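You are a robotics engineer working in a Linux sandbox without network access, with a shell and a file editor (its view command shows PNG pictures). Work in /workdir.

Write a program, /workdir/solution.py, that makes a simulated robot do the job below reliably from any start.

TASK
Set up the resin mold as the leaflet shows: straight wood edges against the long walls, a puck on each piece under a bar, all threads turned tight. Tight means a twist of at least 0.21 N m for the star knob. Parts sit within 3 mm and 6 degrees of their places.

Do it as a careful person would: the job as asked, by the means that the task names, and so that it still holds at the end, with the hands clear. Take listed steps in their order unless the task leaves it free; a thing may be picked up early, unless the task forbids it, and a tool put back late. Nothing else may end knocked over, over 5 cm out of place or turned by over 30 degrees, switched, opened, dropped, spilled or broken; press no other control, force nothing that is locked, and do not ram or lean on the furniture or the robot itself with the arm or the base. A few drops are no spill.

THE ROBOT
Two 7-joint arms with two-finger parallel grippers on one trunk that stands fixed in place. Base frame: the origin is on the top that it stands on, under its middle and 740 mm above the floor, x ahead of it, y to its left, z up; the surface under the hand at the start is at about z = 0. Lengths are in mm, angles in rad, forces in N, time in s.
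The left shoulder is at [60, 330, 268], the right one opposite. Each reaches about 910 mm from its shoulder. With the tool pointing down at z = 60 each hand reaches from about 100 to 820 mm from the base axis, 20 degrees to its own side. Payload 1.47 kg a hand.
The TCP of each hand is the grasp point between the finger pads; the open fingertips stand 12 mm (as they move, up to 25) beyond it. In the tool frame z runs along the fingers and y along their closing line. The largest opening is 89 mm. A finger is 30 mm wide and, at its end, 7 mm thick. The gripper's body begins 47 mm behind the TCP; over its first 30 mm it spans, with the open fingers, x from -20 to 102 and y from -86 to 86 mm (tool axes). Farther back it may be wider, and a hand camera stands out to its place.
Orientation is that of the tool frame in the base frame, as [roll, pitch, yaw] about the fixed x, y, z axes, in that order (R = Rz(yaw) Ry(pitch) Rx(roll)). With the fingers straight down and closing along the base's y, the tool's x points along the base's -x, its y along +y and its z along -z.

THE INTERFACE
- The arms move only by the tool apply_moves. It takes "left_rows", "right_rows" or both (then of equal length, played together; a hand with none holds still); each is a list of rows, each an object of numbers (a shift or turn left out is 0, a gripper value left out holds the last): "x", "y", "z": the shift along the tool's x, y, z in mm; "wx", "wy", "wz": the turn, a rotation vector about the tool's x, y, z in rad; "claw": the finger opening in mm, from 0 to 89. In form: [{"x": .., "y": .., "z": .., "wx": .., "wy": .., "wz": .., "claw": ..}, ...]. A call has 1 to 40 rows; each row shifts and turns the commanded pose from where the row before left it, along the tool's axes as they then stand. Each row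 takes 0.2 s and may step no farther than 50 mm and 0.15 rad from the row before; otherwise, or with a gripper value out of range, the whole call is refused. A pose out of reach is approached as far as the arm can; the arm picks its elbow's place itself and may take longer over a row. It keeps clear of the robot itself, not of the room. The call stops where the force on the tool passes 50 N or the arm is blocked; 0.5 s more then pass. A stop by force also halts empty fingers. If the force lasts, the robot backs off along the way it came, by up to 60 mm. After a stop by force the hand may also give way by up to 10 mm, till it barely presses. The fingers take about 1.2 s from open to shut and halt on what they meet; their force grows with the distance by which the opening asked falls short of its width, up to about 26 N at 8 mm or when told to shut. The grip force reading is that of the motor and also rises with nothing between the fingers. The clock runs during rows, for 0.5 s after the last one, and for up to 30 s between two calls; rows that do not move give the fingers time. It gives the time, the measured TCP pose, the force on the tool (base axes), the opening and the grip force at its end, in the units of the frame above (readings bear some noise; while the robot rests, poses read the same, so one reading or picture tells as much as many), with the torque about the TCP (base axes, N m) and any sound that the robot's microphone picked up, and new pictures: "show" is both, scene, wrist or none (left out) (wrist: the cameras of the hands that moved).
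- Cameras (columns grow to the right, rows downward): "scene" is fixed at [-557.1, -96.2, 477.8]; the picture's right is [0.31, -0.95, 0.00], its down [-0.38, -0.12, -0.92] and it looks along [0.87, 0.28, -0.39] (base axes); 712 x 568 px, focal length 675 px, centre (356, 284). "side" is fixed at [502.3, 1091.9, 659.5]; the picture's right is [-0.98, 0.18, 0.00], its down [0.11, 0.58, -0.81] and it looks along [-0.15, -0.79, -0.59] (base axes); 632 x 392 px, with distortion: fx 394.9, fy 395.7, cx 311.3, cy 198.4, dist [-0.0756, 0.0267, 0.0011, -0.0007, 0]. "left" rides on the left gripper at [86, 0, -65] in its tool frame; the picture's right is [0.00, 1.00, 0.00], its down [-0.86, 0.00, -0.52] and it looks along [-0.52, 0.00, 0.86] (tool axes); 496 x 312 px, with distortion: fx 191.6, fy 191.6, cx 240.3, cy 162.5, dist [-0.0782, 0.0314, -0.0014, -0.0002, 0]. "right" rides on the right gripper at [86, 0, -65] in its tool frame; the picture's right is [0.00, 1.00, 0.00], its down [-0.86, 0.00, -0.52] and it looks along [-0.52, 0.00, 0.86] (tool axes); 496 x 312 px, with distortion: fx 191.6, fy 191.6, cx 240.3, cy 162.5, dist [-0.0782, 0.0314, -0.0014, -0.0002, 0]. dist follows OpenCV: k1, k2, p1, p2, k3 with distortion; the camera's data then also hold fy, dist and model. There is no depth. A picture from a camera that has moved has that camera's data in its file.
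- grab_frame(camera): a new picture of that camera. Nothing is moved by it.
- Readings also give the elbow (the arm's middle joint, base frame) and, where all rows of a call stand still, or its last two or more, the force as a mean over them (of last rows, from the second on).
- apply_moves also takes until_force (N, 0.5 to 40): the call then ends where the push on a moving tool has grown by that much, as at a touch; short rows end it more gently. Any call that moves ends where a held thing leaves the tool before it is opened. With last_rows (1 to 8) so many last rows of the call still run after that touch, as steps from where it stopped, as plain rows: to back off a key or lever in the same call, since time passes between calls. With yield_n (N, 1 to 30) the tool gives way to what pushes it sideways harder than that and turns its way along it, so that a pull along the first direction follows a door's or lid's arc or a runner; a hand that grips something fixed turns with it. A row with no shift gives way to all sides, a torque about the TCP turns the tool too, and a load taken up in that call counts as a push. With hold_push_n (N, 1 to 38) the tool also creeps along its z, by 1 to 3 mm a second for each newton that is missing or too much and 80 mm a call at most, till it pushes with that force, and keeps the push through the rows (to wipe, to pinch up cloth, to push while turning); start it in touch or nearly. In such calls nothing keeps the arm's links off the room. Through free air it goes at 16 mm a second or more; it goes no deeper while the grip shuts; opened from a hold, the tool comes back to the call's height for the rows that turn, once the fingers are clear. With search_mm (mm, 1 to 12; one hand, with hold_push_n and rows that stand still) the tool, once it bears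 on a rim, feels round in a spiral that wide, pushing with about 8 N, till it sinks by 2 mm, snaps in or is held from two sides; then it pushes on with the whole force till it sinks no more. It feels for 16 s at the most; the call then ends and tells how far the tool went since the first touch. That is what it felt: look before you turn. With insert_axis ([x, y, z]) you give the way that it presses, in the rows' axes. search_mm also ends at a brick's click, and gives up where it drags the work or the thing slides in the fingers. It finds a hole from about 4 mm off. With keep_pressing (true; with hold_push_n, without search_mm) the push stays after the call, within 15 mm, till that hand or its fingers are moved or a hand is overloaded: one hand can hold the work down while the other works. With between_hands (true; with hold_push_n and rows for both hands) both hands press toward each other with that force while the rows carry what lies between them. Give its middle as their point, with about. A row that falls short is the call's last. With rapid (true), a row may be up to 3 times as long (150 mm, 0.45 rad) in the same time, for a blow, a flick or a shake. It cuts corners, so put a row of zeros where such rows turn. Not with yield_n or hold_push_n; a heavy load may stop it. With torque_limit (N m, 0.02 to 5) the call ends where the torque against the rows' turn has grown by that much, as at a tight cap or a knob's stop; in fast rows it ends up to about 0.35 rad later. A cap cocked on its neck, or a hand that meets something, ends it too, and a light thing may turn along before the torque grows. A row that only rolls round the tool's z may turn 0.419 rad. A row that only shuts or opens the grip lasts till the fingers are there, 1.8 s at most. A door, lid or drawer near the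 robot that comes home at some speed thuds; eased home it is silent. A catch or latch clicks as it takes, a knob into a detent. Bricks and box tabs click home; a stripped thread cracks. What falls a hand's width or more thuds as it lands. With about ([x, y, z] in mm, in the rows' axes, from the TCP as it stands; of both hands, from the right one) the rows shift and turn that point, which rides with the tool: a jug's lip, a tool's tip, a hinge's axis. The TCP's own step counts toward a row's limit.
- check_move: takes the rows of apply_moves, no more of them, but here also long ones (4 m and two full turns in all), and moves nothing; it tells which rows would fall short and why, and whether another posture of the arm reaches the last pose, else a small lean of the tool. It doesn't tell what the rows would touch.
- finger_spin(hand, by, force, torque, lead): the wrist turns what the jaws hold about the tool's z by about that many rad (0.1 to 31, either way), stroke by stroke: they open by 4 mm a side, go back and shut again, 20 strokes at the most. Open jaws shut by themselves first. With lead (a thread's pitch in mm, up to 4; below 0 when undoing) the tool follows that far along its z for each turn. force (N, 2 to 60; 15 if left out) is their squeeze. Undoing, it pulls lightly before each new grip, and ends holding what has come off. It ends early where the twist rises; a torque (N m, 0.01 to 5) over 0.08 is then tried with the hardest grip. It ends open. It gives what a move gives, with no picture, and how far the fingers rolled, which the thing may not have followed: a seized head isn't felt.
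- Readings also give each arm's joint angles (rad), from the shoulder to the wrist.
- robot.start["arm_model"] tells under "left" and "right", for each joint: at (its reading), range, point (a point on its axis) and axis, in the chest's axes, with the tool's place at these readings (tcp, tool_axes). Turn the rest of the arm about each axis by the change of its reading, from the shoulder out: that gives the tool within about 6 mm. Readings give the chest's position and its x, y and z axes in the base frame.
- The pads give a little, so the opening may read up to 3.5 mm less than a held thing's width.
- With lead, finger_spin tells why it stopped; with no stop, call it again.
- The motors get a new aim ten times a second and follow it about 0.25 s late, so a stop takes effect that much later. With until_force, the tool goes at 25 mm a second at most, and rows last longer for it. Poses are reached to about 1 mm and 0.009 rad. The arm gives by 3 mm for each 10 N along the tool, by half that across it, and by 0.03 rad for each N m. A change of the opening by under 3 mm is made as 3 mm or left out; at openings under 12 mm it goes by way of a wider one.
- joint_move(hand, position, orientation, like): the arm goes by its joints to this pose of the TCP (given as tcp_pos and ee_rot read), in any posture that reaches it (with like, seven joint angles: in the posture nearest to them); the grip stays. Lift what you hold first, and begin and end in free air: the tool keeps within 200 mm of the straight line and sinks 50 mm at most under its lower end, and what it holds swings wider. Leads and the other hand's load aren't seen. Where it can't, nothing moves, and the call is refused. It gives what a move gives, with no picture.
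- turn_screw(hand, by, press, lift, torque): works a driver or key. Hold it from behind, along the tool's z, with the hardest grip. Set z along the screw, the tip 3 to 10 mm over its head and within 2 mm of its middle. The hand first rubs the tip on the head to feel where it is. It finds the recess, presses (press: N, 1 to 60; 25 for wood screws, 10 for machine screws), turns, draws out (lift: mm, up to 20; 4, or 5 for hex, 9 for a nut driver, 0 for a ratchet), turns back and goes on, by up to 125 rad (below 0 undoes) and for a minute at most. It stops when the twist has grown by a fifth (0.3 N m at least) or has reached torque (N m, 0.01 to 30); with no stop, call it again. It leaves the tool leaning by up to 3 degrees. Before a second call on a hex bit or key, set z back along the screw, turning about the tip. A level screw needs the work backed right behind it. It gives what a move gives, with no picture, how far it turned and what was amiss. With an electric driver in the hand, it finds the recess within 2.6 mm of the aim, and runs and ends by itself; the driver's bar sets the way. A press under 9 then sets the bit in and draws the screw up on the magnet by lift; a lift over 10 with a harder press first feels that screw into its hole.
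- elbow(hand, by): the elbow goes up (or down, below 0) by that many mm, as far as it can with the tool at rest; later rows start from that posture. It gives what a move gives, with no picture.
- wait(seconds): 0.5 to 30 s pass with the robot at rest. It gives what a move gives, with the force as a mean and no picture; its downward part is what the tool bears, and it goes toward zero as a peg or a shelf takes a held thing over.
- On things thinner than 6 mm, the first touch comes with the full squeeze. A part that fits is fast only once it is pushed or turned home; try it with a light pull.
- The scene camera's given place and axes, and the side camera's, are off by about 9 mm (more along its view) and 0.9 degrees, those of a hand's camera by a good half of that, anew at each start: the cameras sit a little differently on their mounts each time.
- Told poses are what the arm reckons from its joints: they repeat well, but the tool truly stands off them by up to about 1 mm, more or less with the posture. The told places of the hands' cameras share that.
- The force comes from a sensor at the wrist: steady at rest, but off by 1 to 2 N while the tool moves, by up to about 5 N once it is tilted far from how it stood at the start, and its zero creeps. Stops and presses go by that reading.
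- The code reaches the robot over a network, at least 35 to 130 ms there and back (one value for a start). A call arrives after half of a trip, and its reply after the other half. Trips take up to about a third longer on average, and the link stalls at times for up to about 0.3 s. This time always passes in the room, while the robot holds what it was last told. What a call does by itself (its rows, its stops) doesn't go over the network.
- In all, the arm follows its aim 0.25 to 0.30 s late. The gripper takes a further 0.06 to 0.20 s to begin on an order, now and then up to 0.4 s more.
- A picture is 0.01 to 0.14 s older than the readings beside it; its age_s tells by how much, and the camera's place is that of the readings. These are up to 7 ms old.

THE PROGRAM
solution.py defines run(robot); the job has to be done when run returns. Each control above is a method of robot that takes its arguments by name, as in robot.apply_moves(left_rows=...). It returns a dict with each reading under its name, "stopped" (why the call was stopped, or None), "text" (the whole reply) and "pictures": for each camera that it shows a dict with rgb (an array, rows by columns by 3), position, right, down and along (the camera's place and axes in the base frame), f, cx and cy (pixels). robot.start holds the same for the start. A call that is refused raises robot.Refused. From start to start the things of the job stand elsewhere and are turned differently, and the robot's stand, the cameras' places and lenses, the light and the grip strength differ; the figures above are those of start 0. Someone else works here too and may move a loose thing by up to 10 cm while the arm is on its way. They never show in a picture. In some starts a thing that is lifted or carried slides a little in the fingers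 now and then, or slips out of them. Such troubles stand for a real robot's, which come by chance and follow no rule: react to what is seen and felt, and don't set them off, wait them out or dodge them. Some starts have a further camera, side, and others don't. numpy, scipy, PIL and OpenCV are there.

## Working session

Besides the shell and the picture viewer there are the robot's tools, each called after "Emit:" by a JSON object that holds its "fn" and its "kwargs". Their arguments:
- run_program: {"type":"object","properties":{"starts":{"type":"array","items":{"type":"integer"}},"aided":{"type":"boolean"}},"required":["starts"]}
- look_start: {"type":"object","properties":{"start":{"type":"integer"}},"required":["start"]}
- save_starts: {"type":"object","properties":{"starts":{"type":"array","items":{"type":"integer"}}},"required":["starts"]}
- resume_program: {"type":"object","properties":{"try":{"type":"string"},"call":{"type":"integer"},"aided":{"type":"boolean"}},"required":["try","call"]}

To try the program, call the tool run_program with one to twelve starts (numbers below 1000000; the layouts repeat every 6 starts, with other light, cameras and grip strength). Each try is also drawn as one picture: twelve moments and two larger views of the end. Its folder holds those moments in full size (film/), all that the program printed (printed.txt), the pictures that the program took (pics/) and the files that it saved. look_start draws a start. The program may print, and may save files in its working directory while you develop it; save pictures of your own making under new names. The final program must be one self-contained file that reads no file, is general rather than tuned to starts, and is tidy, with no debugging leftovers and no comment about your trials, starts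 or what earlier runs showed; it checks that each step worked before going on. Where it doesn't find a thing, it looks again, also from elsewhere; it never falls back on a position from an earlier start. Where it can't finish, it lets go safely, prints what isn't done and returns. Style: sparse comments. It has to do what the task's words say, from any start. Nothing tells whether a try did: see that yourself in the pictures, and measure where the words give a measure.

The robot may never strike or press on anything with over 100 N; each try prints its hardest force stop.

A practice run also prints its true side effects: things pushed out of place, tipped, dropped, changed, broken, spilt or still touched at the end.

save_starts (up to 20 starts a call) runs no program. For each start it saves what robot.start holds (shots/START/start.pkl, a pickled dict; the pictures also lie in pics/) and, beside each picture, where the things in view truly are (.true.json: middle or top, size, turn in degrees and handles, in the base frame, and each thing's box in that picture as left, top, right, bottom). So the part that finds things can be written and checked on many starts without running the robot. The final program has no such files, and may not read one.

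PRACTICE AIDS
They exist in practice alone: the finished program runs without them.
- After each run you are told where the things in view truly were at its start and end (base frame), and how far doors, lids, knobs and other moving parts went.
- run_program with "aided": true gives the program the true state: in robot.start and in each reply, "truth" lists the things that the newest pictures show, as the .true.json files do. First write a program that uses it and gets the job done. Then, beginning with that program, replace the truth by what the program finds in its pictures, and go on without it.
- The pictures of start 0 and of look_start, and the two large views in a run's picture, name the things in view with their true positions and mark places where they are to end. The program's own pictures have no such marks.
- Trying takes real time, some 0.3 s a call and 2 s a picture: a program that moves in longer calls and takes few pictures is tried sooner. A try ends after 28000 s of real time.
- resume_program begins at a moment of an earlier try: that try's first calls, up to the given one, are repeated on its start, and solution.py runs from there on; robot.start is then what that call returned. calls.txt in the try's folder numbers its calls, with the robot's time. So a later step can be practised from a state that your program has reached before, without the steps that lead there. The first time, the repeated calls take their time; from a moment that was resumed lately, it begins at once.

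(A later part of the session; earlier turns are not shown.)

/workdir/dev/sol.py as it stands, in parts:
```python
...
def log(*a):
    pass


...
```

```bash
cd /workdir && cat tools/stats.py; python tools/stats.py 028; grep -h -B3 -A1 "slipped" runs/02[1-8]*/log.txt | cut -c1-200 | head -80
```

```text
import sys,glob,re,collections
import numpy as np
np.set_printoptions(precision=1,suppress=True,linewidth=220)
S=collections.defaultdict(lambda:collections.defaultdict(list))
num=lambda s:[float(x) for x in re.findall(r'-?\d+\.?\d*',s)]
for f in sorted(sum([glob.glob(f'/workdir/runs/{a}*/log.txt') for a in sys.argv[1:]],[])):
    kind=None
    for l in open(f):
        c,p,t=l.strip().split(' ',2)
        m=re.match(r'(long wall|cross wall|walnut|maple|puck|clamp bar|star knob).* (slot|spot) ',t)
        if m: kind=m[1] if m[2]=='slot' else None; tries=0; continue
        if not kind: continue
        if t.startswith('off'): tries+=1
        elif t.startswith('left at'): S[kind]['at'].append(num(t)[:7]); S[kind]['left'].append(last); S[kind]['tries'].append(tries-1)
        elif t.startswith('left'): last=num(t)[0]
        elif t.startswith('free z'): S[kind]['z'].append(num(t)[2])
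for k,d in S.items():
    a=np.array(d['at']); print(k,len(a),'tries',collections.Counter(d['tries']).most_common(),'left',np.percentile(d['left'],[0,50,100]),'z',np.percentile(d['z'],[0,50,100]),'x',np.percentile(a[:,0],[0,50,100]),'y',np.percentile(a[:,1],[0,50,100]),'yaw',abs(a[:,5]).max(),'n',a[:,6].min())
long wall 22 tries [(1, 15), (7, 3), (3, 2), (2, 1), (6, 1)] left [-0.4  0.3  1.3] z [-1.1 -0.2  0.9] x [-0.9 -0.2  2. ] y [-0.6 -0.1  0.3] yaw 7.0 n 231.0
cross wall 31 tries [(1, 28), (2, 1), (4, 1), (3, 1)] left [-0.8 -0.   0.7] z [-1.5 -1.1 -0.1] x [0. 0. 0.] y [-0.8  0.   0.7] yaw 8.0 n 81.0
walnut 39 tries [(1, 37), (3, 2)] left [-1.3  0.2  7.6] z [-1.   0.2  2.7] x [-1.   0.   4.3] y [-1.5  0.3 18.4] yaw 38.0 n 35.0
maple 36 tries [(1, 36)] left [-0.8  0.3  0.8] z [-1.5  0.5  2.1] x [-4.  -0.7  0.8] y [-0.7  9.  18.2] yaw 11.0 n 74.0
puck 37 tries [(1, 37)] left [-0.6  0.1  1.5] z [-2.  -0.2  1.6] x [-1.5 -0.2  0.4] y [-1.1  0.3  1.6] yaw 0.0 n 12.0
clamp bar 16 tries [(1, 16)] left [-0.3  0.1  2.2] z [-0.4  0.2  1.2] x [-0.7  0.2  0.8] y [-0.5  0.1  0.5] yaw 4.0 n 161.0
star knob 30 tries [(1, 28), (4, 2)] left [-1.3 -0.3  1.1] z [-0.9  0.6  1.1] x [-0.7  0.2  1. ] y [-0.8 -0.1  0.7] yaw 0.0 n 21.0
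c235 p63 left at [1.3 -1.8 0.0|0 0 -107] 121 [1 1 0]
c235 p63 @
c235 p63 maple piece left [158 71] -> [426 239] slot 0.50 2.80 2.40 [1.04 -0.2 0.13 2.93 0.07 0.41 1.52] [0.25 0.16 0.07 2.47 -0.02 0.51 -2.06]
c244 p65 trouble the maple piece slipped out
c250 p67 mold 1.62 [46, 45] [0.4 -1.2 0.0|0 0 2]
--
c96 p33 left at [0.2 -0.2 0.0|0 0 -3] 265 [0.95 0.91 0]
c96 p33 @
c96 p33 cross wall left [555 374] -> [453 277] slot 0.00 1.60 1.60 [-0.17 0.38 0.09 2.13 -0.05 0.63 0.76] [0.11 0.08 0.02 2.51 -0 0.55 -0.64]
c106 p35 trouble the cross wall slipped out
c112 p37 mold 1.67 [79, 79] [0.9 -0.7 0.0|0 0 3]
--
c127 p39 left at [0.3 -0.6 0.0|0 0 1] 257 [0.94 0.92 0]
c127 p39 @
c127 p39 cross wall left [569 302] -> [382 164] slot 0.00 1.60 1.50 [0.02 0.41 0.04 2.08 -0.03 0.65 0.99] [0.5 -0.02 -0.02 2.63 -0 0.52 -0.27]
c138 p41 trouble the cross wall slipped out
c143 p43 mold 1.69 [89, 89] [-0.3 2.1 0.0|0 0 3]
--
c53 p18 @
c53 p18 [('star knob', 176.0, 193.0), ('star knob', 240.0, 324.0), ('star knob', 298.0, 361.0), ('long wall', 572.0, 452.0), ('long wall', 524.0, 533.0), ('cross wall', 577.0, 361.0), ('cross wall', 6
c53 p18 long wall left [524 533] -> [441 159] slot 0.00 2.00 1.50 [-0.36 0.4 -0.05 2.1 0.04 0.64 -2.38] [0.42 0.14 0.01 2.43 -0 0.57 1.32]
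c63 p20 trouble the long wall slipped out
c68 p22 mold 1.87 [306, 306] [0.2 0.4 0.0|0 0 -0]
--
c231 p60 left at [-0.0 -0.4 0.0|0 0 -2] 94 [1 1 0]
c231 p60 @
c231 p60 walnut piece right [80 146] -> [339 171] slot 0.80 2.70 2.40 [0.43 0.7 1.14 2.22 -0.92 0.83 1.16] [1.08 0.51 -0.01 1.89 0.01 0.74 0.17]
c243 p62 trouble the walnut piece slipped out
c250 p64 mold 1.59 [47, 47] [-1.0 2.2 0.0|0 0 6]
--
c327 p80 left 3.58
c330 p81 @
c330 p81 walnut piece right [66 165] -> [409 259] slot 1.00 2.70 3.00 [0.41 0.59 1.01 2.33 -0.86 0.41 -0.03] [1 0.72 0.05 1.62 -0.13 0.55 0.24]
c342 p83 trouble the walnut piece slipped out
c349 p85 mold 1.66 [48, 47] [-0.3 0.1 0.0|0 0 -0]
```

```bash
cd /workdir && python - <<'EOF'
import glob,re,collections,numpy as np
S=collections.defaultdict(list)
for f in sorted(glob.glob('runs/02[6-8]*/log.txt')):
    kind=None
    for l in open(f):
        c,p,t=l.strip().split(' ',2)
        m=re.match(r'(long wall|cross wall|walnut|maple|puck|clamp bar|star knob).* (slot|spot) ',t)
        if m: kind=m[1]
        m=re.match(r'left at .*\] (\d+) \[(\S+) (\S+)',t)
        if m: S[kind].append((float(m[3]),float(m[2]),int(m[1]),f[5:16],p))
for k,v in S.items(): print(k,len(v),sorted(v)[:4],'| seen',sorted(x[1] for x in v)[:5])
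EOF
for r in 028_start65 028_start70 028_start62; do grep -h -B3 "left the tool" runs/$r/trace.txt | cut -c1-260; done; grep -l "slipped" runs/02[1-8]*/log.txt
```

```text
long wall 22 [(0.9, 0.96, 249, '028_start66', 'p31'), (0.91, 0.91, 231, '028_start67', 'p29'), (0.91, 0.95, 265, '028_start64', 'p33'), (0.91, 0.96, 252, '028_start67', 'p24')] | seen [0.9, 0.91, 0.94, 0.94, 0.95]
cross wall 31 [(1.0, 1.0, 81, '028_start72', 'p37'), (1.0, 1.0, 82, '028_start67', 'p44'), (1.0, 1.0, 84, '028_start68', 'p41'), (1.0, 1.0, 85, '028_start62', 'p43')] | seen [1.0, 1.0, 1.0, 1.0, 1.0]
walnut 39 [(0.93, 1.0, 47, '028_start68', 'p64'), (0.95, 1.0, 35, '028_start69', 'p61'), (0.95, 1.0, 51, '028_start68', 'p62'), (0.95, 1.0, 57, '028_start69', 'p54')] | seen [1.0, 1.0, 1.0, 1.0, 1.0]
maple 36 [(0.94, 1.0, 89, '028_start68', 'p95'), (0.95, 1.0, 77, '028_start73', 'p74'), (0.95, 1.0, 86, '028_start62', 'p89'), (0.96, 1.0, 87, '028_start66', 'p98')] | seen [1.0, 1.0, 1.0, 1.0, 1.0]
puck 37 [(1.0, 1.0, 12, '028_start64', 'p101'), (1.0, 1.0, 13, '028_start62', 'p109'), (1.0, 1.0, 13, '028_start64', 'p106'), (1.0, 1.0, 13, '028_start68', 'p110')] | seen [1.0, 1.0, 1.0, 1.0, 1.0]
clamp bar 16 [(0.91, 1.0, 181, '028_start67', 'p106'), (0.92, 1.0, 201, '028_start64', 'p116'), (0.93, 1.0, 204, '028_start66', 'p146'), (0.94, 1.0, 205, '028_start71', 'p117')] | seen [1.0, 1.0, 1.0, 1.0, 1.0]
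star knob 30 [(0.97, 1.0, 26, '028_start64', 'p129'), (0.98, 1.0, 28, '028_start73', 'p126'), (0.99, 1.0, 23, '028_start73', 'p116'), (0.99, 1.0, 26, '028_start62', 'p124')] | seen [1.0, 1.0, 1.0, 1.0, 1.0]
135 t=272.8 apply_moves left {'left_rows': 11, 'until_force': 6} real=2.1 p=[567.1, 301.7, 42.8] F=[0.2, 0.2, 0.1] T=[-0.04, 0.03, -0.01] w=23.4 g=0.0 q=[0.03, 0.41, 0.02, 2.09, -0.02, 0.65, 0.99]
136 t=274.4 apply_moves left {'left_rows': 2} real=1.5 p=[566.6, 301.7, 43.1] F=[-0.3, 0.2, 0.0] T=[-0.05, 0.02, -0.01] w=11.9 g=27.8 q=[0.04, 0.4, 0.02, 2.1, -0.02, 0.64, 0.99]
137 t=276.3 apply_moves left {'left_rows': 6} real=2.1 p=[566.3, 301.3, 147.9] F=[0.5, 0.0, -1.1] T=[0.01, 0.08, 0.0] w=11.9 g=28.1 q=[0.03, 0.21, 0.03, 2.01, 0.0, 0.92, 0.97]
138 t=277.7 joint_move left {} real=1.5 p=[525.8, 251.1, 153.8] F=[-0.2, -3.1, -0.1] T=[0.29, 0.0, -0.01] w=0.0 g=22.2 q=[0.06, 0.1, 0.11, 2.15, -0.01, 0.9, 0.68] like=[0.5, -0.25, -0.02, 2.55, -0.01, 0.84, -0.26] STOP stopped (left hand): the held thing left 
runs/021_start56/log.txt
runs/028_start64/log.txt
runs/028_start65/log.txt
runs/028_start66/log.txt
```

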